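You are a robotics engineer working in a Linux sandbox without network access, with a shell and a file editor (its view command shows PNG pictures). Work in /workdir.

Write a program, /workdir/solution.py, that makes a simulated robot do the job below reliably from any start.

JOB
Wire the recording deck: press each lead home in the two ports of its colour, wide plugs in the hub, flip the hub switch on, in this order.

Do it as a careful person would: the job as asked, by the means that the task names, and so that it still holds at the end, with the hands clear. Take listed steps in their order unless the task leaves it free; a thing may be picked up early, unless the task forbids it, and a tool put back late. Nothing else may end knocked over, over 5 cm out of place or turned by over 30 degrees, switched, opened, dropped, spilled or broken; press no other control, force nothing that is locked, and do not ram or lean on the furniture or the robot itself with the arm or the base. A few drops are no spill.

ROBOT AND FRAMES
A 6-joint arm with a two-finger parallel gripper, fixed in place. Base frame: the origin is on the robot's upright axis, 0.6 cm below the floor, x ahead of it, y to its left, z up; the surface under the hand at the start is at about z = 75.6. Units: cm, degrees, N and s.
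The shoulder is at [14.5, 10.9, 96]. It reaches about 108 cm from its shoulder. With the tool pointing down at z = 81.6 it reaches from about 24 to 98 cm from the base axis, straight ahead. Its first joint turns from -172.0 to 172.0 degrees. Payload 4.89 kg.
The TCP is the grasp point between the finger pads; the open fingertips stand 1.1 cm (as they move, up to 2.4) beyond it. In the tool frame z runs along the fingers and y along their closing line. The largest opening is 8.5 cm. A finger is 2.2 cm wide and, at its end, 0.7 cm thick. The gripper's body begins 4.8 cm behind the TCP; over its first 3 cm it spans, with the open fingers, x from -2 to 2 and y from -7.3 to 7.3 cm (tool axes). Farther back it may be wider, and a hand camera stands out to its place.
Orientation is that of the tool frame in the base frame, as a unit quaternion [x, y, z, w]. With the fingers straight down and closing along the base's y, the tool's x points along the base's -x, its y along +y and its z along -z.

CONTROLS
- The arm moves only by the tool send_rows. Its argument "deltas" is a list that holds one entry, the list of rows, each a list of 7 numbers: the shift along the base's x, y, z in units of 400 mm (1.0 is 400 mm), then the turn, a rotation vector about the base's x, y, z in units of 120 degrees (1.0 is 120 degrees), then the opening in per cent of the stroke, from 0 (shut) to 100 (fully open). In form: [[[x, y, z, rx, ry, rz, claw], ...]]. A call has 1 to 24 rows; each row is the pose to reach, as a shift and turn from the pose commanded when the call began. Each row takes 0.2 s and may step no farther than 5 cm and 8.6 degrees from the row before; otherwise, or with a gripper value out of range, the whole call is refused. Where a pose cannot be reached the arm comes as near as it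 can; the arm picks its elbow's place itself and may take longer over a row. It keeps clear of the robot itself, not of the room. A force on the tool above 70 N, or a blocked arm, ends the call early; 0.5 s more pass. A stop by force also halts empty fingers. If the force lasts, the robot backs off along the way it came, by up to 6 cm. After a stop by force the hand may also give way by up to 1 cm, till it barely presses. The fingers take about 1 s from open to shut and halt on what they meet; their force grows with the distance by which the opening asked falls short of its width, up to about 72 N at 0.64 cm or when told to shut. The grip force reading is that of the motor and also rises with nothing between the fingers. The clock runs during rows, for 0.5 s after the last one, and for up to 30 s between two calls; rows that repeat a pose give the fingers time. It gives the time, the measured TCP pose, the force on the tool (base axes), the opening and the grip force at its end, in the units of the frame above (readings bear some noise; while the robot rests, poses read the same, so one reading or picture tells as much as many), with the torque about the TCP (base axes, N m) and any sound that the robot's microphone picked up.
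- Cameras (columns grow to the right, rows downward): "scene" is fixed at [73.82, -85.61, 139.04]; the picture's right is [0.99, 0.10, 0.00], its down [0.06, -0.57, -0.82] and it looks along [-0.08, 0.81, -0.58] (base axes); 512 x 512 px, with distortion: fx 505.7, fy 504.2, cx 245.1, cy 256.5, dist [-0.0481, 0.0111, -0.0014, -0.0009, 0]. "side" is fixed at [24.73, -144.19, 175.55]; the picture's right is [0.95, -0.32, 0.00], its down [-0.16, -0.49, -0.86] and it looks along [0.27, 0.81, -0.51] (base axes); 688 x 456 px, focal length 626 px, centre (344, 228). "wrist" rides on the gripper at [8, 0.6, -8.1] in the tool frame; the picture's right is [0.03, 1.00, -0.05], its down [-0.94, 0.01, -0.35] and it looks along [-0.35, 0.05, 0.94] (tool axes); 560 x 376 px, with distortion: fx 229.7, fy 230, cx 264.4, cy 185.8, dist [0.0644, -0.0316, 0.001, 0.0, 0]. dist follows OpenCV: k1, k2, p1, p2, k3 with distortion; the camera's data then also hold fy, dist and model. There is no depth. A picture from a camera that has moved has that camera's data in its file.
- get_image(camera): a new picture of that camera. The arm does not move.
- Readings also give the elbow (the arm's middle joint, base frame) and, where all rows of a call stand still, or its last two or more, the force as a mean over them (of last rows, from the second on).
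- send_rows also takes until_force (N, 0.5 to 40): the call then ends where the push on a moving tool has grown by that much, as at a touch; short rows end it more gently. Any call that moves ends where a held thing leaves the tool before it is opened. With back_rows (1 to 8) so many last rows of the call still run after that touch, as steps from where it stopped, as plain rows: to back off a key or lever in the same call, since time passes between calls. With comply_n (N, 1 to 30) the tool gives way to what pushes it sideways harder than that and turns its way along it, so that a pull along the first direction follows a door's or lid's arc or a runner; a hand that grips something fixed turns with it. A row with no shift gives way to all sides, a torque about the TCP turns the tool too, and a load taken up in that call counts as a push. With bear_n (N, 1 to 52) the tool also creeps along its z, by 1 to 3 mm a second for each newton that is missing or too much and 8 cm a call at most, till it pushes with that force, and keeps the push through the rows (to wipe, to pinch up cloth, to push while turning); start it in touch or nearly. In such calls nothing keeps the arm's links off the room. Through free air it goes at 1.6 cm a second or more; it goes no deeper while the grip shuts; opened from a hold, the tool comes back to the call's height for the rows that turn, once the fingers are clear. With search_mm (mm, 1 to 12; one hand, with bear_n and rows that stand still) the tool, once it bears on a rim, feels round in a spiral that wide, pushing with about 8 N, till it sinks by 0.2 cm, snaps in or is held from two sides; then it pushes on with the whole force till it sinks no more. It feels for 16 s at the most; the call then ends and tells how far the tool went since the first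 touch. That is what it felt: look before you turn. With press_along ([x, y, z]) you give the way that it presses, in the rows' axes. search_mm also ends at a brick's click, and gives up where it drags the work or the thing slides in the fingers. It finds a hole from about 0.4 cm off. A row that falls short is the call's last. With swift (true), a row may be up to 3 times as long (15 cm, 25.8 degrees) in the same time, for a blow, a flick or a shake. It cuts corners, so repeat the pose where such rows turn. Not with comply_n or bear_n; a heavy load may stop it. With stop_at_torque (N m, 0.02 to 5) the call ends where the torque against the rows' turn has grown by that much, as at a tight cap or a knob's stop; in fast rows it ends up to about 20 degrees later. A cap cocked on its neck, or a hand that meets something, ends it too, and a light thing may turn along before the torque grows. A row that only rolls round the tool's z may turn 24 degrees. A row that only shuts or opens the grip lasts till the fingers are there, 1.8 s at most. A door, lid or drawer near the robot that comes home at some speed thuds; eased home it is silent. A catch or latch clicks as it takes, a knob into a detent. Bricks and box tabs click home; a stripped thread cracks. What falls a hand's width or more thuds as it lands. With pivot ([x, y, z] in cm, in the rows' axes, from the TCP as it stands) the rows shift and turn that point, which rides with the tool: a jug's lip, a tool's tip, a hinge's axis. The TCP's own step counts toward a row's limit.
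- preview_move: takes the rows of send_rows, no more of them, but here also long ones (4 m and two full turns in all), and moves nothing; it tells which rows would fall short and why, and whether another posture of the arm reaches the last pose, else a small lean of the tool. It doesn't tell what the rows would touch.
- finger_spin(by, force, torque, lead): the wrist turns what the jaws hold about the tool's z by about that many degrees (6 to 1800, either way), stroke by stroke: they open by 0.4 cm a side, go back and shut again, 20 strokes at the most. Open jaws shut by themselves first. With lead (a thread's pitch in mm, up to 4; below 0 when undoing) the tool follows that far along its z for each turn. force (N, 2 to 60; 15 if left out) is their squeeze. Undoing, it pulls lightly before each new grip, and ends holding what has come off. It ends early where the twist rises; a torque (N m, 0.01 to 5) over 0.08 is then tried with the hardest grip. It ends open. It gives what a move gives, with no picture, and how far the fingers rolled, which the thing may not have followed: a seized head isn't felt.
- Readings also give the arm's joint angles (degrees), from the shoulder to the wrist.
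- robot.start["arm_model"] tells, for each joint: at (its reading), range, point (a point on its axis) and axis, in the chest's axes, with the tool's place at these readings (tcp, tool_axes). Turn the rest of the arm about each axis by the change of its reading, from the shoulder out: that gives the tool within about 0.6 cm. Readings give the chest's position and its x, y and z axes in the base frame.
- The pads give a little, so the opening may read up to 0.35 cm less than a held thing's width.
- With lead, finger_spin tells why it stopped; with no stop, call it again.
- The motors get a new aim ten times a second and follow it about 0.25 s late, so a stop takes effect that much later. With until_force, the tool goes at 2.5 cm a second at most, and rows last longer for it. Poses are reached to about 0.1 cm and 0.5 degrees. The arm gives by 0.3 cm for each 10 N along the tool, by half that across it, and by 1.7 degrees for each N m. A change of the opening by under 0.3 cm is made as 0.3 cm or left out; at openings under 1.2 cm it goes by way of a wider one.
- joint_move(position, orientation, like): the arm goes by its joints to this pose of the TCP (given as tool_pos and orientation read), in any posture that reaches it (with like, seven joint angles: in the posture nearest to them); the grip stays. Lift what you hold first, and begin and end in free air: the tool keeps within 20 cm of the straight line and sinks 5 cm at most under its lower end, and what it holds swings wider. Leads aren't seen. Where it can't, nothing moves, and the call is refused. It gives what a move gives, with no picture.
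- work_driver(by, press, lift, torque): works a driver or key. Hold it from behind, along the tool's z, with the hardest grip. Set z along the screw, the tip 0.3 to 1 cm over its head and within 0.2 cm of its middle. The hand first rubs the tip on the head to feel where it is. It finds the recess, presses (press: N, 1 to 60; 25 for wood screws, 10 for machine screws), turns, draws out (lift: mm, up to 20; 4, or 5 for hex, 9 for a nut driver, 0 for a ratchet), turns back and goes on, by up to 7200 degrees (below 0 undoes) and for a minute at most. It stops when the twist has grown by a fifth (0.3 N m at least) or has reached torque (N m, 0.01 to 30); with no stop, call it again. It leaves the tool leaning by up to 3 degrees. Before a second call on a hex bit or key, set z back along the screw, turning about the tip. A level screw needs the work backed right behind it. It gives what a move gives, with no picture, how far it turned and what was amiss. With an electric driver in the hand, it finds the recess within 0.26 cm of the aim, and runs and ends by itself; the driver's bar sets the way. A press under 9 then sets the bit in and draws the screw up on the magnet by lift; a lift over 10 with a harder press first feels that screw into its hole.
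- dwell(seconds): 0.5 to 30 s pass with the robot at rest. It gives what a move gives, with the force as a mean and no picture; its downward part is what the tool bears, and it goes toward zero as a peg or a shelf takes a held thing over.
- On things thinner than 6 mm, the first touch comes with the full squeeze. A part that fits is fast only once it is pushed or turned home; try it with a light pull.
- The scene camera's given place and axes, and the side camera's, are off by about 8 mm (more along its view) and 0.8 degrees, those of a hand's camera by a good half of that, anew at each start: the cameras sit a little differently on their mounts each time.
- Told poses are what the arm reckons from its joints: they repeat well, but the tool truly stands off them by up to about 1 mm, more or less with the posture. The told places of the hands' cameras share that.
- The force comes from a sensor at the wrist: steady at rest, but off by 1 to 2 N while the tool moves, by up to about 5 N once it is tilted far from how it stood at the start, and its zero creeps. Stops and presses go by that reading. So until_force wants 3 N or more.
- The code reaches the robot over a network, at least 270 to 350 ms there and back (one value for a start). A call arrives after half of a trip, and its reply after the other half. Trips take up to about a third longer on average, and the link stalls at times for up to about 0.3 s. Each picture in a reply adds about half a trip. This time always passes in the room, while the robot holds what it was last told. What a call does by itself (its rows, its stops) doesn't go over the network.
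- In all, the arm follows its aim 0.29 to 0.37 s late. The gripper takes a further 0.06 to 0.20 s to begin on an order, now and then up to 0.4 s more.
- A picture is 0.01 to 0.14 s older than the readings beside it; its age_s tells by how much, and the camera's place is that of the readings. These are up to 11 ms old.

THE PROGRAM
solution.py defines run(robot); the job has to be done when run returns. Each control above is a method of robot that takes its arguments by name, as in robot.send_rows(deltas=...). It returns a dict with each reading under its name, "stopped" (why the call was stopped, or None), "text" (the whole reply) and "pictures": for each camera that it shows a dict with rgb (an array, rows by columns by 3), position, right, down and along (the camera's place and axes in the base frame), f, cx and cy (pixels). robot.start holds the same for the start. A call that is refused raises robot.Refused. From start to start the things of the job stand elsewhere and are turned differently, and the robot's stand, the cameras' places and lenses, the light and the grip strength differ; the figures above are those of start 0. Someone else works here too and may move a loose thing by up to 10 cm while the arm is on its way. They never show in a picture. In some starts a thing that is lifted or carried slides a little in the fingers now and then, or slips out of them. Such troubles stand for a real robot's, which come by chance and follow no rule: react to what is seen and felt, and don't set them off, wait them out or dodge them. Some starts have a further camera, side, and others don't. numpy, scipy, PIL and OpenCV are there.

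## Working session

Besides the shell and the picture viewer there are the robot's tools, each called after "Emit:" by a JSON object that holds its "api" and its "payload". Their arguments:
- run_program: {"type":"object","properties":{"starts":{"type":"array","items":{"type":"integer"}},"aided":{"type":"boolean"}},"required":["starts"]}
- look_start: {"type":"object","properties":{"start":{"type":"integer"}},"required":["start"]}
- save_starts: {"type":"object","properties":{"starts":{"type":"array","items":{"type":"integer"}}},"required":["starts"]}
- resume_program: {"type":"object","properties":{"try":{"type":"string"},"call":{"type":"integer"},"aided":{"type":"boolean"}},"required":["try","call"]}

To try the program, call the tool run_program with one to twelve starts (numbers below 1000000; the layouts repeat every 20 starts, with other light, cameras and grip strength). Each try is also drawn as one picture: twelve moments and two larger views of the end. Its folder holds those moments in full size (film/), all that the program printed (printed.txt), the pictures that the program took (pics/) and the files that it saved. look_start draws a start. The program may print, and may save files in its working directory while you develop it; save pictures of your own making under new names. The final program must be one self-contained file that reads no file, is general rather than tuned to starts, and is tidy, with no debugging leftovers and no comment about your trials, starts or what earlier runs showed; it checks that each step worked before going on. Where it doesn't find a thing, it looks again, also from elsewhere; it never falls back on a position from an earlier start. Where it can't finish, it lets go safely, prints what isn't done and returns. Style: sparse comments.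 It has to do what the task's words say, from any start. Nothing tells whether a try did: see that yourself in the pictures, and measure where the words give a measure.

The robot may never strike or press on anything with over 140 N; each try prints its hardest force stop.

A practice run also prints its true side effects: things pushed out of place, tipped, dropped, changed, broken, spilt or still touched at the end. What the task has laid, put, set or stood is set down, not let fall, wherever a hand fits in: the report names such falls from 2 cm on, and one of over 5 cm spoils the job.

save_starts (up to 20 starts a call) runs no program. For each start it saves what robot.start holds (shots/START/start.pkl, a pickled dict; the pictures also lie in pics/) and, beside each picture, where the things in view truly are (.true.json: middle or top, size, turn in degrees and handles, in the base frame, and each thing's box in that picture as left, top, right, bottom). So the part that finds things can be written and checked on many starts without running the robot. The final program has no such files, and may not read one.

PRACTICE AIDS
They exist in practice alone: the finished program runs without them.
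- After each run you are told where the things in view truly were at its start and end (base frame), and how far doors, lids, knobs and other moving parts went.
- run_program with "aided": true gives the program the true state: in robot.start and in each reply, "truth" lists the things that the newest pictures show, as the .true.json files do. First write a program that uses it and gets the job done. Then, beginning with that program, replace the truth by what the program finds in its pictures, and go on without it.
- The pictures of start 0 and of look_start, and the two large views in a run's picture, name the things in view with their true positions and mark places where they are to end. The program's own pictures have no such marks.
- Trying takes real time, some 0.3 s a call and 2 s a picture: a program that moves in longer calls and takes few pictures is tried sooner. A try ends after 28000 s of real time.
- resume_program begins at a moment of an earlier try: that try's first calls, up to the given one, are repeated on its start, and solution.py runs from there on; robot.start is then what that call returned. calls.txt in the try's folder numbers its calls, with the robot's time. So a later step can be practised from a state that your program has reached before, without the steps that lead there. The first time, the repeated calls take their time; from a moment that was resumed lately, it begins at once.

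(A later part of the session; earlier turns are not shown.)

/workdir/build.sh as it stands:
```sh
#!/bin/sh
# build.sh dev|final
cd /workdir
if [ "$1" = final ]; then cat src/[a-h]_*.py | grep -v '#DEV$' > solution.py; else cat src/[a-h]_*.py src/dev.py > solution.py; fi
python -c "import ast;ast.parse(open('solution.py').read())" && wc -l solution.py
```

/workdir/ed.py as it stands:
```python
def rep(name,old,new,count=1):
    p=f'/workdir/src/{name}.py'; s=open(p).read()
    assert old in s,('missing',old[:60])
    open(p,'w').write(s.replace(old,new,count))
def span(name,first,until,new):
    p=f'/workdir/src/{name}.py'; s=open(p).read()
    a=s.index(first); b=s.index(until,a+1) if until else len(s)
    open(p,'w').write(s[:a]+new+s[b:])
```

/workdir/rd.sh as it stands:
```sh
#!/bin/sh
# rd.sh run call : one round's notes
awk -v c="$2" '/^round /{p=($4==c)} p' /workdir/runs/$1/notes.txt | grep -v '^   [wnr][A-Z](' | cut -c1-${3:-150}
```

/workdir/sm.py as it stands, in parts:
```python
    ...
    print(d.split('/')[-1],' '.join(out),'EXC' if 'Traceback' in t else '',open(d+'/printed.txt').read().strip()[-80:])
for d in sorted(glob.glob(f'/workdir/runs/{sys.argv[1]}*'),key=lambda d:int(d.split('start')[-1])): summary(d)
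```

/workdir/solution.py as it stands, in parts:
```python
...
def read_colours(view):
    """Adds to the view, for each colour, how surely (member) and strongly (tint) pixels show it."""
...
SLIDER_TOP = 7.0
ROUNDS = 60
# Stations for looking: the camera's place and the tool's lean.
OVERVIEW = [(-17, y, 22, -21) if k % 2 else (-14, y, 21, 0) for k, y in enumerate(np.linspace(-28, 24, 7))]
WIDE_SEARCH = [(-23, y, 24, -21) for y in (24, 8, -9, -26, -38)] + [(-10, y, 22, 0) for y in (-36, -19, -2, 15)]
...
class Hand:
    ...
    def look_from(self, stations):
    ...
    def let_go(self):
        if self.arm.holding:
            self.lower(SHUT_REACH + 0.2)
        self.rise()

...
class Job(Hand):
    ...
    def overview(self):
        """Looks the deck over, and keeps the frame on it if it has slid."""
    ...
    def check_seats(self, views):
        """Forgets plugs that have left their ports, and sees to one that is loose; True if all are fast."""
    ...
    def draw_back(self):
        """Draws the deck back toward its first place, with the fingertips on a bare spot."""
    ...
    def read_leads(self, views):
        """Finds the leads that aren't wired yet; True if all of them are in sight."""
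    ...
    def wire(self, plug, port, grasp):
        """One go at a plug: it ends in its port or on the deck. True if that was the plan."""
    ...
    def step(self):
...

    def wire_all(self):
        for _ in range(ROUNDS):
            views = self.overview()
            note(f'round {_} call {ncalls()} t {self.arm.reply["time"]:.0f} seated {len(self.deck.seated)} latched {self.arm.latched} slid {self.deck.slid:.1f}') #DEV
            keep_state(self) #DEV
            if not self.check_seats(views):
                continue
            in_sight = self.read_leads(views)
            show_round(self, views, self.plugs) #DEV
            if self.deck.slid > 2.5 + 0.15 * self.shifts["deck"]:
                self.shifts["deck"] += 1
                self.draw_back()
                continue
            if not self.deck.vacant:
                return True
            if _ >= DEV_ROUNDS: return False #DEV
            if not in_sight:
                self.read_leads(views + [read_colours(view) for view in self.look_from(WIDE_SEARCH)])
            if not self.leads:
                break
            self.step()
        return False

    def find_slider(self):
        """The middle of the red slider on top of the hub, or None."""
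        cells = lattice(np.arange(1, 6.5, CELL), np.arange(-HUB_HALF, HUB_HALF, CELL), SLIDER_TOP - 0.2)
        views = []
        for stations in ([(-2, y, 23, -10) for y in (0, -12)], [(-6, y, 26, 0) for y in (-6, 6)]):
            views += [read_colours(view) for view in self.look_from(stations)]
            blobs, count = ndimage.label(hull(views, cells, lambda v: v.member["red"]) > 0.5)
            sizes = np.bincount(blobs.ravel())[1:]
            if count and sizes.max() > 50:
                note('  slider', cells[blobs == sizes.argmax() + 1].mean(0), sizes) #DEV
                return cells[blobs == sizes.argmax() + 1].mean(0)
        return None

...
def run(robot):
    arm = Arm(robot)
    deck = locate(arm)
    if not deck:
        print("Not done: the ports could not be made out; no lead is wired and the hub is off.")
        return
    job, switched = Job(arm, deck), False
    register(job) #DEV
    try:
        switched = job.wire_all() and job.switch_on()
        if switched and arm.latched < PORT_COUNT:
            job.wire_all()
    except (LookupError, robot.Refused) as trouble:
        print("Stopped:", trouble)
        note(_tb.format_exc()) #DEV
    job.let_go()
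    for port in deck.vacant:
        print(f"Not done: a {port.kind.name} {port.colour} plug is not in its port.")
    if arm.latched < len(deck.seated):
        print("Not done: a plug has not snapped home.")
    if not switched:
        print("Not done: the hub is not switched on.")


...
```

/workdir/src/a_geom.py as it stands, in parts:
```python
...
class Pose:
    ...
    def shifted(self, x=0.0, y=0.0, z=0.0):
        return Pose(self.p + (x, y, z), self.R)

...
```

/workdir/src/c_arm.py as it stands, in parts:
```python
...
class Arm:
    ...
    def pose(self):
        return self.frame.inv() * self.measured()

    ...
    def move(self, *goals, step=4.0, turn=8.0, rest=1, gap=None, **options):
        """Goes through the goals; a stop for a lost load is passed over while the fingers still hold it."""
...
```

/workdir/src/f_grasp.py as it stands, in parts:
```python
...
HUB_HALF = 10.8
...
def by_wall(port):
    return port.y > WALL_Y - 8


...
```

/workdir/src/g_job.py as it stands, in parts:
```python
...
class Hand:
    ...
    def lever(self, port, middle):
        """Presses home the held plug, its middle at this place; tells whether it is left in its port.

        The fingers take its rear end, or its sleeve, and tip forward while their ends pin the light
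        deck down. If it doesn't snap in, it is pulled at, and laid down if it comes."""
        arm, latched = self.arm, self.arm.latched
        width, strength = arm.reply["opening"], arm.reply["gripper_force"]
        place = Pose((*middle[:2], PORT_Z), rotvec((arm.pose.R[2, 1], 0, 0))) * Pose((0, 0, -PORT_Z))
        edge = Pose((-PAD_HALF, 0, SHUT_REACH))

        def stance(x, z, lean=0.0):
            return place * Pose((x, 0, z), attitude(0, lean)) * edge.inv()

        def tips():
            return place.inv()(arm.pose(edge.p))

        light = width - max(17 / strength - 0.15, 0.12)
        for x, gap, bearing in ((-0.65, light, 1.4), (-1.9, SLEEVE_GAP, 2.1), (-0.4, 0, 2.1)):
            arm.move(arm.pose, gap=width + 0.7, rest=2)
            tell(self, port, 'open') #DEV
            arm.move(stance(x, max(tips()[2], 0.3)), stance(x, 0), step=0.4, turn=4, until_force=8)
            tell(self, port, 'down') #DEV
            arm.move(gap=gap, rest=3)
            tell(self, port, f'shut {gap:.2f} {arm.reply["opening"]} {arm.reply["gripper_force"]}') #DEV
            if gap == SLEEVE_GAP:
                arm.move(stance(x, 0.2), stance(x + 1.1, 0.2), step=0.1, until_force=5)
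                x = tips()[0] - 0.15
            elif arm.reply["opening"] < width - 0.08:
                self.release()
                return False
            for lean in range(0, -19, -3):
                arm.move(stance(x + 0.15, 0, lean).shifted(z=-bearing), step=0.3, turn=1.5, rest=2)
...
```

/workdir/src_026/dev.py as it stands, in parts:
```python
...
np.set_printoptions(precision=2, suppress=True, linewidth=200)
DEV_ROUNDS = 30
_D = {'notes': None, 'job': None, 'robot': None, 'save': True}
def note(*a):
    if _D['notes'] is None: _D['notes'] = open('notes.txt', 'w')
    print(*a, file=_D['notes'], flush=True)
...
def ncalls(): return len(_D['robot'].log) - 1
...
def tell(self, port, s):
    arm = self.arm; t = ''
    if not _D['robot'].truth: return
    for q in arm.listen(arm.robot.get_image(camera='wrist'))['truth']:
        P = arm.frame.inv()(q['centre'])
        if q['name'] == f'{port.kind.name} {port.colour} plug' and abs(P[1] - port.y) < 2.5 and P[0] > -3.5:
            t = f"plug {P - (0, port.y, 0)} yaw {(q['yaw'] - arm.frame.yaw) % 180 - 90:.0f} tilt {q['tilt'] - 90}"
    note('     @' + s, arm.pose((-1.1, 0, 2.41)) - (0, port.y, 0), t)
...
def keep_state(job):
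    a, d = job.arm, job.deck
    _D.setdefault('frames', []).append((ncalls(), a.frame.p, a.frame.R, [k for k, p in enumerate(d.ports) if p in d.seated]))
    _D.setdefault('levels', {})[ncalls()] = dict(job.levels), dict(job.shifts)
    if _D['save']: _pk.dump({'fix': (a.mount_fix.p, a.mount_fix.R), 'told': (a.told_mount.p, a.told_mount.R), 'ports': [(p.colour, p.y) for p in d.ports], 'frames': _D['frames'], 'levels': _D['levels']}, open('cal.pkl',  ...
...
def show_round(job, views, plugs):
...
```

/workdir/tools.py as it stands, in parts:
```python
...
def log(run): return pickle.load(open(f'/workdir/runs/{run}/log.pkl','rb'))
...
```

Emit:
{"api": "resume_program", "payload": {"try": "018_start3", "call": 387, "aided": true}}

```text
start 3: the program ran to its end; ended at 998 s after 65 calls; force stops 0; side effects: rd red b is still touched; picture: runs/029_start3/film.png
truly, at the start (base frame, cm): red lead middle [41.6, 45.8, 75.5]; wide red plug middle [47.0, 55.7, 75.7], turned -45.0 degrees; narrow red plug middle [49.9, 52.7, 75.7], turned -44.0 degrees; yellow lead middle [19.1, 74.0, 75.4]; wide yellow plug middle [29.5, 78.1, 75.7], turned -112.0 degrees; narrow yellow plug middle [29.8, 71.0, 75.7], turned -100.0 degrees; green lead middle [57.9, 30.9, 75.5]; wide green plug middle [58.2, 41.0, 75.7], turned -36.0 degrees; narrow green plug middle [65.9, 40.3, 75.7], turned -11.0 degrees; white lead middle [36.1, 54.5, 75.7]; wide white plug middle [44.8, 62.7, 75.8], turned -18.0 degrees; narrow white plug middle [42.5, 59.8, 75.7], turned -36.0 degrees; orange lead middle [47.5, 40.2, 75.5]; round orange plug middle [53.4, 50.8, 75.8], turned -39.0 degrees; round orange plug middle [58.4, 43.8, 75.8], turned -65.0 degrees; blue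 lead middle [30.3, 62.2, 75.5]
truly, at the end (base frame, cm): red lead middle [27.2, 64.5, 75.6]; wide red plug middle [40.5, 55.1, 75.7], turned 83.0 degrees; narrow red plug middle [28.7, 80.5, 76.8], turned 136.0 degrees; yellow lead middle [31.0, 64.3, 76.9]; wide yellow plug middle [44.7, 64.9, 77.6], turned 134.0 degrees; narrow yellow plug middle [33.5, 76.1, 77.7], turned 135.0 degrees; green lead middle [31.4, 63.5, 76.6]; wide green plug middle [42.2, 67.3, 77.6], turned 133.0 degrees; narrow green plug middle [38.0, 71.5, 77.6], turned 134.0 degrees; white lead middle [47.4, 38.1, 75.5]; wide white plug middle [54.4, 48.3, 75.7], turned -23.0 degrees; narrow white plug middle [56.7, 41.3, 75.7], turned -44.0 degrees; orange lead middle [53.3, 31.9, 75.6]; round orange plug middle [59.0, 41.9, 75.8], turned -45.0 degrees; round orange plug middle [63.7, 37.2, 75.8], turned -52.0 degrees; blue lead middle [56.2, 30.4, 75.5]
```

```bash
cd /workdir; tail -n +5 runs/029_start3/notes.txt | cut -c1-150
```

```text
   narrow [-7.08  2.2   0.45] -1 score 0.87 grasp 0.0 cost 1.5
  -> narrow red to 27.5
   close [-0.01 -0.02 -0.  ] 0 0.85
   grasp cost 0.00 firm True body True gap 2.34 [-0.45  0.    0.22] skew 0 lean 8 z 0.45 true [-0.17 -0.04 -0.03] 179 tilt 90
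   landed [0.05 0.02 0.  ] 
   shut 1.29 71.9 
   carried [ 0.73 -0.13 -0.17] 1.29 
   held [-0.03  0.   -0.  ] pitch -0.0 score 0.59 kept 0.60 true [-0.1  -0.01 -0.03] 180 tilt 90
      -0.65 [-0.65  0.    0.  ] [-0.09  0.11 -0.08] 1.29 
      -0.30 [-0.41  0.03 -0.02] [-4.2  -0.5   0.54] 1.29 
      0.00 [-0.31  0.06 -0.02] [-8.92 -1.17  1.48] 1.29 
      0.30 [0.   0.06 0.  ] [-8.63 -0.43  1.83] 1.29 
     @open [-0.63  0.13  2.32] plug [-1.45 -0.18  2.29] yaw 5 tilt 2
     @down [-1.98  0.11 -0.04] plug [-1.38 -0.12  1.69] yaw 5 tilt 18
     @shut 1.17 1.32 5.0 [-2.    0.12 -0.03] plug [-1.38  0.03  1.69] yaw -1 tilt 18
      lever 0 [-0.63  0.06 -0.04] [-12.44  -4.6   27.38] P -13 
      lever -3 [-0.63  0.07 -0.03] [-13.03  -4.95  29.  ] P 4 
      lever -6 [-0.63  0.06 -0.02] [-13.59  -5.17  28.99] P 6 
      lever -9 [-0.63  0.06 -0.02] [-13.95  -3.17  28.03] P 4 
      lever -12 [-0.63  0.06 -0.03] [-12.69  -3.67  29.19] P 7 
      lever -15 [-0.63  0.05 -0.02] [-13.31  -3.21  29.94] P 7 
      lever -18 [-0.61  0.08 -0.04] [-16.6   -3.58  30.36] P 32 
     @end [-1.97  0.14 -0.04] plug [-1.31  0.1   1.69] yaw -1 tilt 19
     @open [-1.98  0.16 -0.04] plug [-1.38  0.03  1.69] yaw -0 tilt 18
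     @down [-3.28  0.09 -0.03] plug [-1.31 -0.04  1.69] yaw 2 tilt 18
     @shut 0.80 0.87 0.1 [-3.28  0.09 -0.02] plug [-1.38  0.03  1.69] yaw 1 tilt 17
      lever 0 [-1.31  0.05 -0.01] [-10.55  -4.58  36.91] P -28 
      lever -3 [-1.29  0.05 -0.03] [-16.63  -4.94  36.02] P 15 
      lever -6 [-1.34  0.07 -0.03] [-18.18  -5.46  37.03] P 26 
      lever -9 [-1.39  0.07 -0.04] [-19.71  -5.57  37.88] P 29 
      lever -12 [-1.43  0.07 -0.06] [-20.47  -3.74  38.48] P 34 
      lever -15 [-1.35  0.09 -0.05] [-19.81  -4.79  38.29] P 31 
      lever -18 [-1.4   0.1  -0.04] [-21.31  -3.21  39.86] P 32 
     @end [-2.76  0.15 -0.04] plug [-1.03  0.09  1.59] yaw -1 tilt 22
     @open [-2.72  0.15  0.07] plug [-1.1  -0.26  1.49] yaw 8 tilt 24
     @down [-2.03  0.05  0.23] plug [-0.75 -0.33  1.59] yaw 8 tilt 23
     @shut 0.00 0.64 68.1 [-2.14  0.07  0.18] plug [-0.82  0.02  1.49] yaw -0 tilt 24
   FAILED
```

```bash
cd /workdir && python - <<'E'
from ed import *
g='g_job'
rep(g,'''        width, strength = arm.reply["opening"], arm.reply["gripper_force"]
''','''        width, wide = arm.reply["opening"], 2.9 if abs(port.y) < HUB_HALF else 4
''')
rep(g,'''        light = width - max(17 / strength - 0.15, 0.12)
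''','')
rep(g,'(-0.65, light, 1.4)','(-0.65, width - 0.3, 1.4)')
rep(g,'''            arm.move(arm.pose, gap=width + 0.7, rest=2)
            tell(self, port, 'open') #DEV
            arm.move(stance(x, max(tips()[2], 0.3)), stance(x, 0), step=0.4, turn=4, until_force=8)
            tell(self, port, 'down') #DEV
            arm.move(gap=gap, rest=3)
''','''            aside = -0.6 * by_wall(port)
            arm.move(arm.pose.shifted(y=aside), step=0.2, gap=wide, rest=2)
            tell(self, port, 'open') #DEV
            arm.move(*(stance(x, z).shifted(y=aside) for z in (max(tips()[2], 0.3), 0.1)), step=0.4, turn=4, until_force=8)
            tell(self, port, 'down') #DEV
            arm.move(stance(x, 0), gap=gap, rest=4)
''')
E
python mkres.py x11 1 018_start4:196 018_start3:388
```

```text
1910 solution.py
```

Emit:
{"api": "resume_program", "payload": {"try": "018_start3", "call": 387, "aided": true}}

```text
start 3: the program ran to its end; ended at 959 s after 41 calls; force stops 0; side effects: the hand isn't clear of rd red b; picture: runs/030_start3/film.png
truly, at the start (base frame, cm): red lead middle [41.6, 45.8, 75.5]; wide red plug middle [47.0, 55.7, 75.7], turned -45.0 degrees; narrow red plug middle [49.9, 52.7, 75.7], turned -44.0 degrees; yellow lead middle [19.1, 74.0, 75.4]; wide yellow plug middle [29.5, 78.1, 75.7], turned -112.0 degrees; narrow yellow plug middle [29.8, 71.0, 75.7], turned -100.0 degrees; green lead middle [57.9, 30.9, 75.5]; wide green plug middle [58.2, 41.0, 75.7], turned -36.0 degrees; narrow green plug middle [65.9, 40.3, 75.7], turned -11.0 degrees; white lead middle [36.1, 54.5, 75.7]; wide white plug middle [44.8, 62.7, 75.8], turned -18.0 degrees; narrow white plug middle [42.5, 59.8, 75.7], turned -36.0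 degrees; orange lead middle [47.5, 40.2, 75.5]; round orange plug middle [53.4, 50.8, 75.8], turned -39.0 degrees; round orange plug middle [58.4, 43.8, 75.8], turned -65.0 degrees; blue lead middle [30.3, 62.2, 75.5]
truly, at the end (base frame, cm): red lead middle [27.1, 64.0, 76.2]; wide red plug middle [40.5, 54.7, 75.7], turned 85.0 degrees; narrow red plug middle [28.5, 80.2, 77.6], turned 136.0 degrees; yellow lead middle [30.8, 63.9, 77.0]; wide yellow plug middle [44.4, 64.6, 77.6], turned 134.0 degrees; narrow yellow plug middle [33.1, 75.7, 77.7], turned 136.0 degrees; green lead middle [31.2, 63.0, 76.6]; wide green plug middle [42.0, 66.9, 77.6], turned 135.0 degrees; narrow green plug middle [37.7, 71.1, 77.6], turned 135.0 degrees; white lead middle [47.5, 37.9, 75.5]; wide white plug middle [54.4, 48.2, 75.7], turned -22.0 degrees; narrow white plug middle [56.6, 41.1, 75.7], turned -42.0 degrees; orange lead middle [53.4, 31.7, 75.6]; round orange plug middle [59.0, 41.8, 75.8], turned -45.0 degrees; round orange plug middle [63.8, 37.1, 75.8], turned -51.0 degrees; blue lead middle [56.2, 30.3, 75.5]
```

```bash
cd /workdir; tail -n +13 runs/030_start3/notes.txt | cut -c1-150
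```

```text
      -0.65 [-0.66 -0.05 -0.03] [ 0.16 -0.02 -0.13] 1.29 
      -0.30 [-0.47 -0.01 -0.03] [-3.4   0.2   0.24] 1.29 
      0.00 [-0.26 -0.01  0.01] [-8.36 -0.73  1.28] 1.29 
      0.30 [-0.02 -0.02 -0.01] [-8.97  0.18  1.32] 1.29 
     @open [-0.61 -0.6   2.3 ] plug [-1.45 -0.18  2.29] yaw 4 tilt 1
     @down [-2.08 -0.61  0.11] plug [-1.45 -0.18  2.29] yaw 4 tilt 1
     @shut 0.99 1.29 17.6 [-2.05 -0.03  0.01] plug [-1.45 -0.04  2.29] yaw 2 tilt 1
      lever 0 [-0.66 -0.01 -0.03] [-12.17  -5.09  26.51] P -9 
      lever -3 [-0.65 -0.03 -0.03] [-15.38  -4.76  26.5 ] P 12 
      lever -6 [-0.65 -0.04 -0.03] [-15.03  -4.74  27.  ] P 9 
      lever -9 [-0.64 -0.03 -0.03] [-15.32  -4.1   27.49] P 8 ['heard: snap']
```

```bash
cd /workdir && nproc && python - <<'E'
from ed import *
g='g_job'
span(g,'    def wire_all(','    def find_slider(','''    def work(self):
        """Looks the deck over and does one step; True once there is nothing left to wire."""
        views = self.overview()
        note(f'round {len(_D.get("frames", ()))} call {ncalls()} t {self.arm.reply["time"]:.0f} seated {len(self.deck.seated)} latched {self.arm.latched} slid {self.deck.slid:.1f}') #DEV
        keep_state(self) #DEV
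        if not self.check_seats(views):
            return False
        in_sight = self.read_leads(views)
        show_round(self, views, self.plugs) #DEV
        if self.deck.slid > 2.5 + 0.15 * self.shifts["deck"]:
            self.shifts["deck"] += 1
            self.draw_back()
            return False
        if not self.deck.vacant:
            return True
        if not in_sight:
            self.read_leads(views + [read_colours(view) for view in self.look_from(WIDE_SEARCH)])
        if not self.leads:
            raise LookupError("no loose lead is in sight")
        self.step()
        return False

    def wire_all(self):
        mishaps = 0
        for _ in range(ROUNDS):
            if _ > DEV_ROUNDS: return False #DEV
            try:
                if self.work():
                    return True
            except (*MISREADINGS, self.arm.robot.Refused):
                note(_tb.format_exc()) #DEV
                mishaps += 1
                if mishaps > 3:
                    raise
                self.let_go()
        return False

''')
rep(g,'except (LookupError, robot.Refused) as','except (*MISREADINGS, robot.Refused) as')
rep(g,'ROUNDS = 60\n','ROUNDS = 60\nMISREADINGS = (LookupError, ValueError, cv2.error)\n')
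E
sed -i 's/^DEV_ROUNDS = 30/DEV_ROUNDS = 34/' src/dev.py; python -c "import numpy as np; print(np.linalg.LinAlgError.__mro__)"; ./build.sh dev; python -m pyflakes solution.py 2>/dev/null | head
```

```text
2
(<class 'numpy.linalg.LinAlgError'>, <class 'ValueError'>, <class 'Exception'>, <class 'BaseException'>, <class 'object'>)
1925 solution.py
```

Emit:
{"api": "run_program", "payload": {"starts": [0,4,7,14,16,1,17,18,19,22], "aided": true}}

```text
start 0: the simulator could not run this start; take another

start 4: the program ran to its end; ended at 2230 s after 1001 calls; force stops 0; side effects: none; picture: runs/031_start4/film.png
truly, at the start (base frame, cm): red lead middle [60.5, 23.1, 77.1]; wide red plug middle [67.6, 33.0, 77.4], turned -44.0 degrees; narrow red plug middle [72.4, 20.9, 77.4], turned -92.0 degrees; yellow lead middle [51.7, 52.3, 77.1]; wide yellow plug middle [63.0, 55.3, 77.4], turned -79.0 degrees; narrow yellow plug middle [61.7, 52.1, 77.4], turned -73.0 degrees; green lead middle [60.6, 9.2, 77.4]; wide green plug middle [71.6, 6.8, 77.4], turned -119.0 degrees; narrow green plug middle [68.8, 1.6, 77.4], turned -124.0 degrees; white lead middle [55.8, 33.6, 77.1]; wide white plug middle [64.1, 39.0, 77.4], turned -77.0 degrees; narrow white plug middle [67.6, 35.9, 77.4], turned -72.0 degrees; orange lead middle [60.2, 11.5, 77.2]; round orange plug middle [69.5, 14.7, 77.5], turned -85.0 degrees; round orange plug middle [72.2, 13.5, 77.5], turned -75.0 degrees; blue lead middle [53.1, 45.6, 77.2]
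truly, at the end (base frame, cm): red lead middle [61.2, 42.5, 78.8]; wide red plug middle [73.2, 33.1, 79.3], turned 106.0 degrees; narrow red plug middle [65.7, 57.5, 79.3], turned 115.0 degrees; yellow lead middle [60.1, 40.7, 78.4]; wide yellow plug middle [72.3, 36.4, 79.3], turned 106.0 degrees; narrow yellow plug middle [67.6, 51.4, 79.3], turned 112.0 degrees; green lead middle [59.9, 39.8, 78.2]; wide green plug middle [71.2, 39.6, 79.3], turned 107.0 degrees; narrow green plug middle [69.3, 45.3, 79.3], turned 104.0 degrees; white lead middle [66.7, 17.4, 77.9]; wide white plug middle [76.2, 23.3, 79.3], turned -73.0 degrees; narrow white plug middle [77.8, 17.5, 79.3], turned -73.0 degrees; orange lead middle [67.5, 17.5, 78.0]; round orange plug middle [75.5, 26.6, 79.3], turned -73.0 degrees; round orange plug middle [79.8, 11.9, 79.3], turned -73.0 degrees; blue lead middle [69.6, 14.8, 78.4]

start 7: the program did not end by itself; ended at 787 s after 368 calls; force stops 0; side effects: none; picture: runs/031_start7/film.png
truly, at the start (base frame, cm): red lead middle [63.4, 5.6, 76.1]; wide red plug middle [75.0, 4.0, 76.1], turned -107.0 degrees; narrow red plug middle [72.7, 2.2, 76.1], turned -85.0 degrees; yellow lead middle [64.3, 35.6, 75.9]; wide yellow plug middle [73.7, 33.1, 76.1], turned -147.0 degrees; narrow yellow plug middle [73.6, 28.7, 76.1], turned -126.0 degrees; green lead middle [58.6, -19.6, 75.9]; wide green plug middle [69.3, -15.7, 76.1], turned -90.0 degrees; narrow green plug middle [68.4, -22.0, 76.1], turned -46.0 degrees; white lead middle [62.9, 10.0, 76.0]; wide white plug middle [73.9, 13.0, 76.1], turned -73.0 degrees; narrow white plug middle [73.2, 10.4, 76.1], turned -89.0 degrees; orange lead middle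 [59.4, -4.4, 75.9]; round orange plug middle [70.9, -3.1, 76.2], turned -100.0 degrees; round orange plug middle [68.8, -9.4, 76.2], turned -138.0 degrees; blue lead middle [64.9, 17.5, 75.9]
truly, at the end (base frame, cm): red lead middle [63.4, 5.9, 76.1]; wide red plug middle [74.6, 4.1, 76.1], turned -107.0 degrees; narrow red plug middle [73.0, 2.2, 76.1], turned -93.0 degrees; yellow lead middle [64.3, 35.6, 75.9]; wide yellow plug middle [73.8, 33.1, 76.1], turned -147.0 degrees; narrow yellow plug middle [73.6, 28.7, 76.1], turned -126.0 degrees; green lead middle [60.0, 20.2, 76.0]; wide green plug middle [71.2, 16.7, 76.1], turned 97.0 degrees; narrow green plug middle [69.1, 25.5, 76.1], turned 54.0 degrees; white lead middle [62.1, 10.2, 76.0]; wide white plug middle [72.9, 12.9, 76.1], turned -76.0 degrees; narrow white plug middle [72.8, 10.4, 76.1], turned -83.0 degrees; orange lead middle [64.5, -16.7, 76.3]; round orange plug middle [73.5, -11.6, 76.2], turned -89.0 degrees; round orange plug middle [76.4, -17.5, 76.5], turned -109.0 degrees; blue lead middle [62.1, -19.0, 76.0]

start 14: the program ran to its end; ended at 3239 s after 1409 calls; force stops 6, the hardest at 157 N; side effects: none; picture: runs/031_start14/film.png
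truly, at the start (base frame, cm): red lead middle [68.8, 10.3, 75.9]; wide red plug middle [79.6, 4.6, 76.1], turned -135.0 degrees; narrow red plug middle [75.8, 5.7, 76.1], turned -88.0 degrees; yellow lead middle [63.1, 38.0, 75.9]; wide yellow plug middle [74.6, 38.1, 76.1], turned -104.0 degrees; narrow yellow plug middle [73.1, 35.6, 76.1], turned -85.0 degrees; green lead middle [66.6, -13.0, 75.9]; wide green plug middle [77.3, -10.0, 76.1], turned -85.0 degrees; narrow green plug middle [77.6, -14.2, 76.1], turned -85.0 degrees; white lead middle [67.0, 19.7, 75.9]; wide white plug middle [77.8, 21.1, 76.1], turned -58.0 degrees; narrow white plug middle [77.0, 16.0, 76.1], turned -99.0 degrees; orange lead middle [62.8, -8.7, 76.0]; round orange plug middle [70.0, -0.6, 76.2], turned -65.0 degrees; round orange plug middle [74.9, -7.2, 76.2], turned -95.0 degrees; blue lead middle [64.7, 26.4, 76.0]
truly, at the end (base frame, cm): red lead middle [69.8, 23.5, 76.8]; wide red plug middle [83.4, 15.7, 78.0], turned 89.0 degrees; narrow red plug middle [71.9, 38.6, 76.1], turned 133.0 degrees; yellow lead middle [72.8, 26.1, 77.2]; wide yellow plug middle [83.3, 19.1, 78.0], turned 90.0 degrees; narrow yellow plug middle [82.8, 34.6, 78.0], turned 102.0 degrees; green lead middle [72.5, 24.3, 76.9]; wide green plug middle [83.2, 22.5, 78.0], turned 90.0 degrees; narrow green plug middle [83.0, 28.4, 78.0], turned 92.0 degrees; white lead middle [73.2, 4.6, 76.5]; wide white plug middle [83.6, 5.5, 78.0], turned -89.0 degrees; narrow white plug middle [83.5, -0.5, 78.0], turned -90.0 degrees; orange lead middle [73.4, 0.6, 76.7]; round orange plug middle [83.8, 8.9, 78.0], turned -89.0 degrees; round orange plug middle [84.0, -6.5, 78.0], turned -89.0 degrees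; blue lead middle [75.4, -0.2, 77.2]
Not done: a narrow red plug is not in its port.
Not done: the hub is not switched on.

start 16: the program ran to its end; ended at 1665 s after 737 calls; force stops 0; side effects: none; picture: runs/031_start16/film.png
truly, at the start (base frame, cm): red lead middle [39.1, 55.3, 75.9]; wide red plug middle [46.6, 61.6, 76.1], turned -95.0 degrees; narrow red plug middle [50.3, 57.2, 76.1], turned -88.0 degrees; yellow lead middle [24.7, 65.6, 75.9]; wide yellow plug middle [30.8, 75.4, 76.1], turned -24.0 degrees; narrow yellow plug middle [33.3, 71.3, 76.1], turned -37.0 degrees; green lead middle [62.9, 30.6, 75.7]; wide green plug middle [63.5, 42.0, 76.1], turned -23.0 degrees; narrow green plug middle [68.4, 39.7, 76.1], turned 8.0 degrees; white lead middle [34.8, 52.8, 75.9]; wide white plug middle [40.9, 62.0, 76.1], turned -42.0 degrees; narrow white plug middle [44.0, 59.1, 76.1], turned -42.0 degrees; orange lead middle [51.7, 38.6, 75.9]; round orange plug middle [57.4, 49.6, 76.2], turned -23.0 degrees; round orange plug middle [60.2, 44.2, 76.2], turned -30.0 degrees; blue lead middle [25.6, 59.9, 75.9]
truly, at the end (base frame, cm): red lead middle [32.4, 64.0, 77.7]; wide red plug middle [47.8, 61.7, 78.0], turned 138.0 degrees; narrow red plug middle [28.5, 78.7, 78.0], turned 140.0 degrees; yellow lead middle [32.9, 61.2, 77.1]; wide yellow plug middle [45.2, 64.0, 78.0], turned 135.0 degrees; narrow yellow plug middle [33.4, 74.4, 78.0], turned 140.0 degrees; green lead middle [33.7, 59.8, 76.9]; wide green plug middle [42.8, 66.2, 78.0], turned 139.0 degrees; narrow green plug middle [38.2, 70.1, 78.0], turned 138.0 degrees; white lead middle [50.4, 45.0, 76.6]; wide white plug middle [55.5, 54.9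, 78.0], turned -42.0 degrees; narrow white plug middle [59.9, 50.9, 78.0], turned -42.0 degrees; orange lead middle [51.7, 44.5, 76.8]; round orange plug middle [53.1, 57.3, 78.0], turned -41.0 degrees; round orange plug middle [64.6, 47.1, 78.0], turned -42.0 degrees; blue lead middle [54.1, 44.5, 77.1]

start 1: the simulator could not run this start; take another

start 17: the program ran to its end; ended at 3308 s after 1572 calls; force stops 0; side effects: none; picture: runs/031_start17/film.png
truly, at the start (base frame, cm): red lead middle [67.0, 9.1, 76.4]; wide red plug middle [74.3, 16.2, 76.6], turned -69.0 degrees; narrow red plug middle [77.3, 14.1, 76.6], turned -49.0 degrees; yellow lead middle [59.8, 44.1, 76.4]; wide yellow plug middle [71.5, 43.4, 76.6], turned -108.0 degrees; narrow yellow plug middle [69.1, 41.5, 76.6], turned -81.0 degrees; green lead middle [69.5, -6.7, 76.6]; wide green plug middle [80.5, -2.0, 76.6], turned -79.0 degrees; narrow green plug middle [80.0, -9.6, 76.6], turned -83.0 degrees; white lead middle [64.3, 22.7, 76.4]; wide white plug middle [74.6, 27.4, 76.6], turned -84.0 degrees; narrow white plug middle [75.7, 19.4, 76.6], turned -90.0 degrees; orange lead middle [65.5, -2.8, 76.4]; round orange plug middle [74.1, 5.2, 76.7], turned -49.0 degrees; round orange plug middle [76.3, 0.0, 76.7], turned -58.0 degrees; blue lead middle [62.8, 31.7, 76.4]
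truly, at the end (base frame, cm): red lead middle [67.6, 9.2, 76.4]; wide red plug middle [75.3, 16.6, 76.6], turned -60.0 degrees; narrow red plug middle [77.7, 14.2, 76.6], turned -53.0 degrees; yellow lead middle [66.5, 27.8, 77.2]; wide yellow plug middle [80.5, 25.7, 78.5], turned 94.0 degrees; narrow yellow plug middle [68.4, 40.5, 77.0], turned 136.0 degrees; green lead middle [69.1, 31.5, 77.4]; wide green plug middle [80.2, 29.1, 78.5], turned 95.0 degrees; narrow green plug middle [79.4, 35.1, 78.5], turned 92.0 degrees; white lead middle [65.1, 2.2, 76.5]; wide white plug middle [75.2, 7.6, 76.6], turned -79.0 degrees; narrow white plug middle [76.4, 0.1, 76.6], turned -80.0 degrees; orange lead middle [69.1, -7.2, 76.5]; round orange plug middle [78.8, -1.1, 76.7], turned -68.0 degrees; round orange plug middle [80.2, -5.5, 76.7], turned -66.0 degrees; blue lead middle [67.3, -9.7, 76.4]
Not done: a round blue plug is not in its port.
Not done: a round orange plug is not in its port.
Not done: a narrow white plug is not in its port.
Not done: a wide white plug is not in its port.
Not done: a round orange plug is not in its port.
Not done: a round blue plug is not in its port.
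Not done: a wide red plug is not in its port.
Not done: a narrow yellow plug is not in its port.
Not done: a narrow red plug is not in its port.
Not done: the hub is not switched on.

start 18: the simulator could not run this start; take another

start 19: the program ran to its end; ended at 1673 s after 741 calls; force stops 0; side effects: none; picture: runs/031_start19/film.png
truly, at the start (base frame, cm): red lead middle [67.4, 4.8, 76.8]; wide red plug middle [78.6, 9.1, 77.0], turned -86.0 degrees; narrow red plug middle [77.6, 1.6, 77.0], turned -71.0 degrees; yellow lead middle [70.0, 41.6, 76.7]; wide yellow plug middle [80.7, 41.0, 77.0], turned -128.0 degrees; narrow yellow plug middle [80.0, 37.8, 77.0], turned -93.0 degrees; green lead middle [68.1, -11.9, 76.9]; wide green plug middle [76.8, -9.8, 77.0], turned -131.0 degrees; narrow green plug middle [79.7, -16.9, 77.0], turned -108.0 degrees; white lead middle [68.1, 15.7, 76.8]; wide white plug middle [80.0, 17.9, 77.0], turned -90.0 degrees; narrow white plug middle [77.7, 12.2, 77.0], turned -78.0 degrees; orange lead middle [69.4, -5.1, 76.8]; round orange plug middle [79.2, -0.8, 77.1], turned -88.0 degrees; round orange plug middle [81.4, -4.9, 77.1], turned -73.0 degrees; blue lead middle [69.8, 24.6, 76.8]
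truly, at the end (base frame, cm): red lead middle [73.7, 26.5, 78.5]; wide red plug middle [82.7, 14.0, 78.9], turned 88.0 degrees; narrow red plug middle [81.9, 39.7, 78.9], turned 93.0 degrees; yellow lead middle [72.2, 25.5, 78.0]; wide yellow plug middle [82.6, 17.4, 78.9], turned 89.0 degrees; narrow yellow plug middle [82.1, 33.1, 78.9], turned 95.0 degrees; green lead middle [71.8, 24.8, 77.8]; wide green plug middle [82.6, 20.7, 78.9], turned 92.0 degrees; narrow green plug middle [82.3, 26.7, 78.9], turned 91.0 degrees; white lead middle [72.4, 0.6, 77.6]; wide white plug middle [83.1, 3.7, 78.9], turned -88.0 degrees; narrow white plug middle [83.1, -2.3, 78.9], turned -88.0 degrees; orange lead middle [73.1, 0.2, 77.7]; round orange plug middle [83.2, 7.1, 78.9], turned -88.0 degrees; round orange plug middle [83.7, -8.3, 78.9], turned -88.0 degrees; blue lead middle [74.5, -2.2, 78.0]

start 22: the program ran to its end; ended at 1870 s after 805 calls; force stops 0; side effects: none; picture: runs/031_start22/film.png
truly, at the start (base frame, cm): red lead middle [72.7, -12.0, 76.0]; wide red plug middle [82.4, -5.8, 76.2], turned -57.0 degrees; narrow red plug middle [81.9, -8.4, 76.2], turned -44.0 degrees; yellow lead middle [75.1, 16.8, 76.0]; wide yellow plug middle [85.9, 20.1, 76.2], turned -78.0 degrees; narrow yellow plug middle [85.8, 15.7, 76.2], turned -93.0 degrees; green lead middle [67.8, -31.9, 76.0]; wide green plug middle [78.7, -28.3, 76.2], turned -67.0 degrees; narrow green plug middle [78.2, -36.6, 76.2], turned -101.0 degrees; white lead middle [69.7, 0.0, 76.0]; wide white plug middle [80.4, -2.1, 76.2], turned -110.0 degrees; narrow white plug middle [79.8, -4.0, 76.2], turned -99.0 degrees; orange lead middle [66.3, -20.9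, 76.0]; round orange plug middle [80.0, -21.2, 76.3], turned -107.0 degrees; round orange plug middle [71.7, -25.3, 76.3], turned -64.0 degrees; blue lead middle [72.9, 6.0, 76.0]
truly, at the end (base frame, cm): red lead middle [77.7, 10.9, 77.5]; wide red plug middle [84.7, -2.9, 78.1], turned 81.0 degrees; narrow red plug middle [87.7, 22.6, 78.1], turned 86.0 degrees; yellow lead middle [75.8, 9.8, 77.4]; wide yellow plug middle [85.1, 0.5, 78.1], turned 82.0 degrees; narrow yellow plug middle [86.9, 16.3, 78.1], turned 84.0 degrees; green lead middle [75.5, 9.1, 77.0]; wide green plug middle [85.5, 3.9, 78.1], turned 82.0 degrees; narrow green plug middle [86.1, 9.8, 78.1], turned 83.0 degrees; white lead middle [72.3, -14.4, 76.8]; wide white plug middle [83.4, -13.0, 78.1], turned -97.0 degrees; narrow white plug middle [82.5, -19.0, 78.1], turned -97.0 degrees; orange lead middle [78.8, -11.0, 80.5]; round orange plug middle [84.0, -9.7, 78.1], turned -97.0 degrees; round orange plug middle [82.2, -24.9, 78.1], turned -97.0 degrees; blue lead middle [74.2, -18.0, 77.1]
```

```bash
cd /workdir; ls runs | grep 031; for d in runs/031*; do [ -f $d/notes.txt ] || { echo no notes $d; ls $d; }; done; sed -i "s#^for d in sorted(glob.glob(f'/workdir/runs/{sys.argv\[1\]}\*'),key=lambda d:int(d.split('start')\[-1\])): summary(d)#import os\nfor d in sorted(glob.glob(f'/workdir/runs/{sys.argv[1]}*'),key=lambda d:int(d.split('start')[-1])):\n    if os.path.exists(d+'/notes.txt'): summary(d)#" sm.py; python sm.py 031; cat runs/031_start7/printed.txt | tail -5; tail -5 runs/031_start7/calls.txt | cut -c1-200; free -g
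```

```text
031_start0
031_start1
031_start14
031_start16
031_start17
031_start18
031_start19
031_start22
031_start4
031_start7
031_start0 45:mG22!landed 66:mG22 98:mB-26 130:mO-26 162:mW-22f 191:mG12f nG+J wG+J 287:mY17f wY+J nY+J 384:mR-0f wR+J nR0.7P+L 499:tW 525:mW-14 557:mW-6f  
031_start1 45:mG21f 74:mB-26 106:mO-26 138:mR-6!pinch 154:mR-6!pinch 170:mR-6!pinch 186:mR-6!pinch 202:mR-6!pinch 218:mR-6!pinch 234:mR-6!pinch nW+J wW+J 317:rO>!shut wG+J 378:nG0.9!shut nG+J 435:mY21f wY+J nY+J 532:mR6f wR+J nR+L rO+J rO+J  
031_start4 45:mG26f 74:mB-26 106:mO-26 138:mW-14 170:mG12 202:nGL!@reversed wG+L nG+L 378:dB 400:mY16f 430:nYL!@reversed wY+J nY+L 592:mR-2f nR+LK wR+J wW+J nW1.1+J 769:dB 791:rOb2.5> rO+J rO+L rB+L rB1.0P+J 987:end  
031_start7 45:mG24!shut 69:mG24!landed 90:mG24!shut 113:mG24!shut 137:mG24!shut 161:mG24f 191:mB-26 223:mB-26!shut 249:mB-26 281:mO-25 313:mW-12!shut 336:mG13  
031_start14 45:mG26f 75:mO26 107:mO-16 139:mB-26 171:mO-27 203:mW-15 235:mG12 nG+J wG+J 334:mY23f wY+J 398:nYL!@reversed nY+L 527:nRL!@reversed wW+J nW+J rO1.5+J rO+J rB+L 795:rBc3.2> 823:rB>!shut 850:rB0.8P>!shut 881:rB>!shut rB+ 945:dB wR+J 1000:nRK!@shut 1041:nRc3.0> 1069:nRLK#!@reversed 1166:dB 1188:dB 1210:nRLK!@reversed 1294:dB 1316:dB 1338:nR1.8LK!@reversed  one: a narrow red plug is not in its port.
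Not done: the hub is not switched on.
031_start16 45:mG26f 75:mB-26 107:mO-26 139:mW-16 171:mR-6f 201:mG12 nG+J wG+J 300:mY23f wY+J nY+J nR+J wR+J wW+J nW+J 530:rOb2.3> rO+J 592:rOb2.2> rO+J rB+ rB+J 723:end  
031_start17 45:mG26f 74:mB-26 106:mO-26 138:mW-15 169:mG12 nG+J wG+J 268:mY22f 298:wYc3.0> wY+J 360:nYL!@reversed 444:nYL!@reversed 528:dB 550:nY1.6L!@reversed 633:nYb3.0> 660:nYL!@reversed 743:dB 765:nY2.8L!@reversed 848:nYc3.1> 876:nY1.4L!@reversed 959:nYc3.0> 987:nY2.2L!@reversed 1070:dB 1092:nYb3.6> 1119:nYb2.7> 1146:nYb3.1> 1173:nYb2.7> 1200:nYb2.7> 1227:nYb2.5> 1254:nYb2.8> 1281:nYL!@reversed 1365:nYL!@reversed 1448:nYc3.2> 1475:nYc3.5> 1503:nY1.8L!@reversed  one: a narrow red plug is not in its port.
Not done: the hub is not switched on.
031_start18 45:mG26f 74:mB-26 106:mO-26 138:mW-16 170:mG12 nG+J wG+J 268:mY16f nY+J wY+J 363:mR-2f nR+J wR+J wW+J nW+J 529:rOc3.9> rO+J rO+J 628:rB  
031_start19 45:mG26f 75:mB-26 107:mO-26 139:mW-15 171:mG12 nG+J wG+J 270:mY23f wY+J nY+J 367:mR-3f nR+J wR+J wW+J nW+J 531:rOb2.4> rO+J 593:rOb2.8> rO+J rB+J rBP+J 727:end  
031_start22 45:mG26f 75:mB-26 106:mO-25 138:mW-14 170:mG12 nG+J wG+J 269:mY22f wY+J nY+J 366:mR-2f nR+JK wR+J wW+J nW+J rO+J rO+J rB+J 634:rBc2.9> 662:rBc2.9> rB0.8P+J 728:dB 749:dB 770:dB 791:end  
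364 780.9 s get_image
365 784.1 s send_rows
366 784.5 s get_image
367 786.7 s send_rows
368 787.0 s get_image
               total        used        free      shared  buff/cache   available
Mem:               3           0           3           0           0           3
Swap:              0           0           0
```

```bash
cd /workdir && dmesg 2>/dev/null | tail -5; ls runs/031_start7 | tail -8; ./rd.sh 031_start17 360 130 | tail -n +9; ./rd.sh 031_start14 398 130 | tail -n +9 | head -24
```

```text
d0336_round.jpg
d0338_grasp.jpg
film
film.png
notes.txt
pics
printed.txt
solution.py
   landed [-0.03 -0.03  0.01] 
   shut 1.28 83.7 
   carried [-0.5  -0.15 -0.61] 1.28 
   held [-0.07  0.01 -0.  ] pitch -0.2 score 0.67 kept 0.64 true [-0.08  0.07  0.08] -179 tilt 90
      -0.65 [-0.63  0.   -0.09] [-0.81 -0.2  -0.57] 1.28 
      -0.30 [-0.4   0.04 -0.01] [-3.51 -0.34  1.1 ] 1.28 
      0.05 [-0.18  0.06  0.02] [-8.65 -1.95  2.81] 1.28 
      jab -0.47 [ 0.35  0.02 -0.01] [-0.9   0.07  4.3 ] 
      0.68 [0.57 0.06 0.02] [-4.92 -0.55  2.95] 1.28 
      0.93 [0.74 0.05 0.02] [-8.42 -1.16  3.33] 1.28 
     @open [0.02 0.04 2.32] plug [-1.61  0.22  0.52] yaw 29 tilt 0
     @down [-1.29  0.11  0.07] plug [-1.61  0.22  0.52] yaw 29 tilt 0
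     @shut 0.98 1.28 25.0 [-1.27  0.11  0.1 ] plug [-1.22  0.14  0.52] yaw 0 tilt 0
      lever 0 [-0.61  0.07  0.1 ] [-11.44  -2.77  30.71] P -11 
      lever -3 [-0.58  0.03  0.09] [-13.31  -3.28  30.45] P 7 
      lever -6 [-0.6   0.03  0.08] [-13.04  -2.84  30.99] P 5 
      lever -9 [-0.58  0.05  0.08] [-12.17  -2.86  31.75] P 7 
      lever -12 [-0.59  0.07  0.1 ] [-11.92  -3.18  31.48] P 6 
      lever -15 [-0.58  0.04  0.08] [-11.88  -3.36  31.91] P 5 
      lever -18 [-0.48  0.05  0.1 ] [-11.86  -3.48  32.34] P 12 
     @end [-1.11  0.1   0.1 ] plug [-0.91  0.19  0.72] yaw 0 tilt -7
     @open [-1.16  0.13  0.05] plug [-0.97  0.4   0.52] yaw 23 tilt 0
     @down [-2.53  0.14  0.01] plug [-0.97  0.4   0.52] yaw 23 tilt 0
     @shut 0.80 0.76 0.3 [-2.5   0.08  0.09] plug [-0.63  0.54  0.53] yaw 10 tilt 0
      lever 0 [-1.35  0.08  0.08] [-13.17  -0.52  42.08] P -16 
      lever -3 [-1.37  0.08  0.08] [-15.7   -1.02  43.31] P 5 
      lever -6 [-1.36  0.1   0.09] [-16.98  -0.89  43.26] P 7 
      lever -9 [-1.33  0.11  0.08] [-14.27  -0.48  42.2 ] P 12 
      lever -12 [-1.37  0.12  0.12] [-15.89  -1.03  42.5 ] P 9 
      lever -15 [-1.34  0.12  0.09] [-16.66  -0.06  45.34] P 9 
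      lever -18 [-1.41  0.12  0.09] [-16.19   0.96  46.21] P 10 
     @end [-2.04  0.18  0.09] plug [-0.57  0.33  0.52] yaw 1 tilt 0
     @open [-2.03  0.09  0.06] plug [-0.46  0.41  0.52] yaw 25 tilt 0
     @down [-1.04  0.03  0.11] plug [-0.46  0.41  0.52] yaw 25 tilt 0
     @shut 0.00 1.4 83.4 [-1.16  0.06  0.08] plug [-0.49  0.21  0.52] yaw 9 tilt 0
      lever 0 [-0.33  0.01  0.1 ] [-15.22  -1.33  43.01] P -21 
      lever -3 [-0.2  -0.    0.08] [-15.52  -1.76  40.64] P 12 
      lever -6 [-0.21  0.03  0.09] [-15.33  -1.18  41.12] P 11 
      lever -9 [-0.21  0.05  0.09] [-16.62  -1.26  42.65] P 7 
      lever -12 [-0.2   0.05  0.09] [-14.88  -1.55  42.77] P 14 
      lever -15 [-0.23  0.08  0.08] [-15.9   -2.64  44.83] P 13 
      lever -18 [-0.23  0.07  0.08] [-15.52  -2.05  45.94] P 15 
     @end [-0.86  0.12  0.08] plug [-0.08  0.23  0.62] yaw 3 tilt -2
     @reversed [-1.04 -0.01  0.21] plug [-0.41  0.09  0.92] yaw 1 tilt 13
   carried [ 0.29 -0.8  -0.03] 1.32 
   FAILED
  shift [ 1.2   0.   -0.97] [ 1.22 -0.01 -0.96] 35 29
   shut 1.28 57.6 
   carried [-0.1   0.02  0.1 ] 1.32 
   held [-0.03 -0.04 -0.  ] pitch 0.1 score 0.77 kept 0.68 true [-0.04 -0.07 -0.09] -179 tilt 90
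      -0.65 [-0.67  0.04 -0.03] [-0.34  0.35  0.15] 1.28 
      -0.30 [-0.42  0.07  0.02] [-3.33 -0.15  0.99] 1.28 
      0.05 [-0.28  0.04  0.02] [-10.8   -1.24   2.29] 1.28 
      jab -0.64 [ 0.16  0.06 -0.27] [-0.97  0.39  0.5 ] 
      0.51 [ 0.18  0.06 -0.17] [-9.17 -0.58 -1.27] 1.28 
      0.76 [ 0.45  0.06 -0.05] [-9.83 -1.4  -0.08] 1.28 
     @open [-0.36  0.04  2.18] plug [-2.72 -0.13  0.38] yaw 32 tilt 0
     @down [-1.56  0.05  0.07] plug [-2.72 -0.13  0.38] yaw 32 tilt 0
     @shut 0.98 1.32 16.5 [-1.56  0.09  0.02] plug [-2.51 -0.05  0.38] yaw -0 tilt 0
      lever 0 [-0.62  0.07  0.01] [-11.64  -3.12  28.28] P -8 
      lever -3 [-0.6   0.08 -0.01] [-12.03  -3.66  28.75] P 1 
      lever -6 [-0.6   0.08 -0.  ] [-12.38  -2.72  28.69] P 2 
      lever -9 [-0.53  0.07  0.  ] [-10.27  -0.86  27.87] P 3 
      lever -12 [-0.52  0.1  -0.03] [-8.95  0.21 28.07] P 2 
      lever -15 [-0.47  0.09 -0.02] [-8.9   0.02 27.94] P 3 
      lever -18 [-0.49  0.1  -0.01] [-13.54  -0.56  28.14] P 31 
     @end [-1.41  0.13 -0.01] plug [-2.3   0.03  0.68] yaw -0 tilt -13
     @open [-1.41  0.16 -0.03] plug [-2.19  0.22  0.38] yaw 27 tilt 0
     @down [-2.87  0.06  0.08] plug [-2.19  0.22  0.38] yaw 27 tilt 0
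     @shut 0.80 1.36 28.4 [-2.84  0.03  0.02] plug [-1.9   0.09  0.38] yaw 9 tilt 0
      lever 0 [-1.15  0.   -0.01] [-14.33  -3.75  40.43] P -12 
```

```bash
cd /workdir && python - <<'E'
from tools import *
L=log('031_start14')
for i,x in enumerate(L):
    if x[0]=='send_rows' and x[2]['stopped'] and 'N' in x[2]['stopped'] and 'grown' not in x[2]['stopped'] and 'touch' not in x[2]['stopped']:
        print(i,x[2]['stopped'][:170],x[2]['force'],{k:v for k,v in x[1].items() if k!='deltas'})
E
```

```text
566 stopped in row 10: the force on the tool passed its limit at 70 N (the readings are from after the stop); the commanded pose is now the measured one [-2.2, -3.2, 5.2] {}
1023 stopped in row 5: the force on the tool passed its limit at 70 N (the readings are from after the stop); the commanded pose is now the measured one [-4.5, 0.1, 5.0] {}
1117 stopped in row 3: the force on the tool passed its limit at 103 N (the readings are from after the stop); the commanded pose is now the measured one [-0.8, -1.5, 6.4] {}
1171 stopped in row 4: the force on the tool passed its limit at 157 N (the readings are from after the stop); the commanded pose is now the measured one [-0.3, -0.5, 4.0] {}
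1299 stopped in row 5: the force on the tool passed its limit at 111 N (the readings are from after the stop); the commanded pose is now the measured one [-1.5, 0.1, 4.3] {}
1321 stopped in row 4: the force on the tool passed its limit at 104 N (the readings are from after the stop); the commanded pose is now the measured one [-0.9, -0.8, 3.8] {}
```

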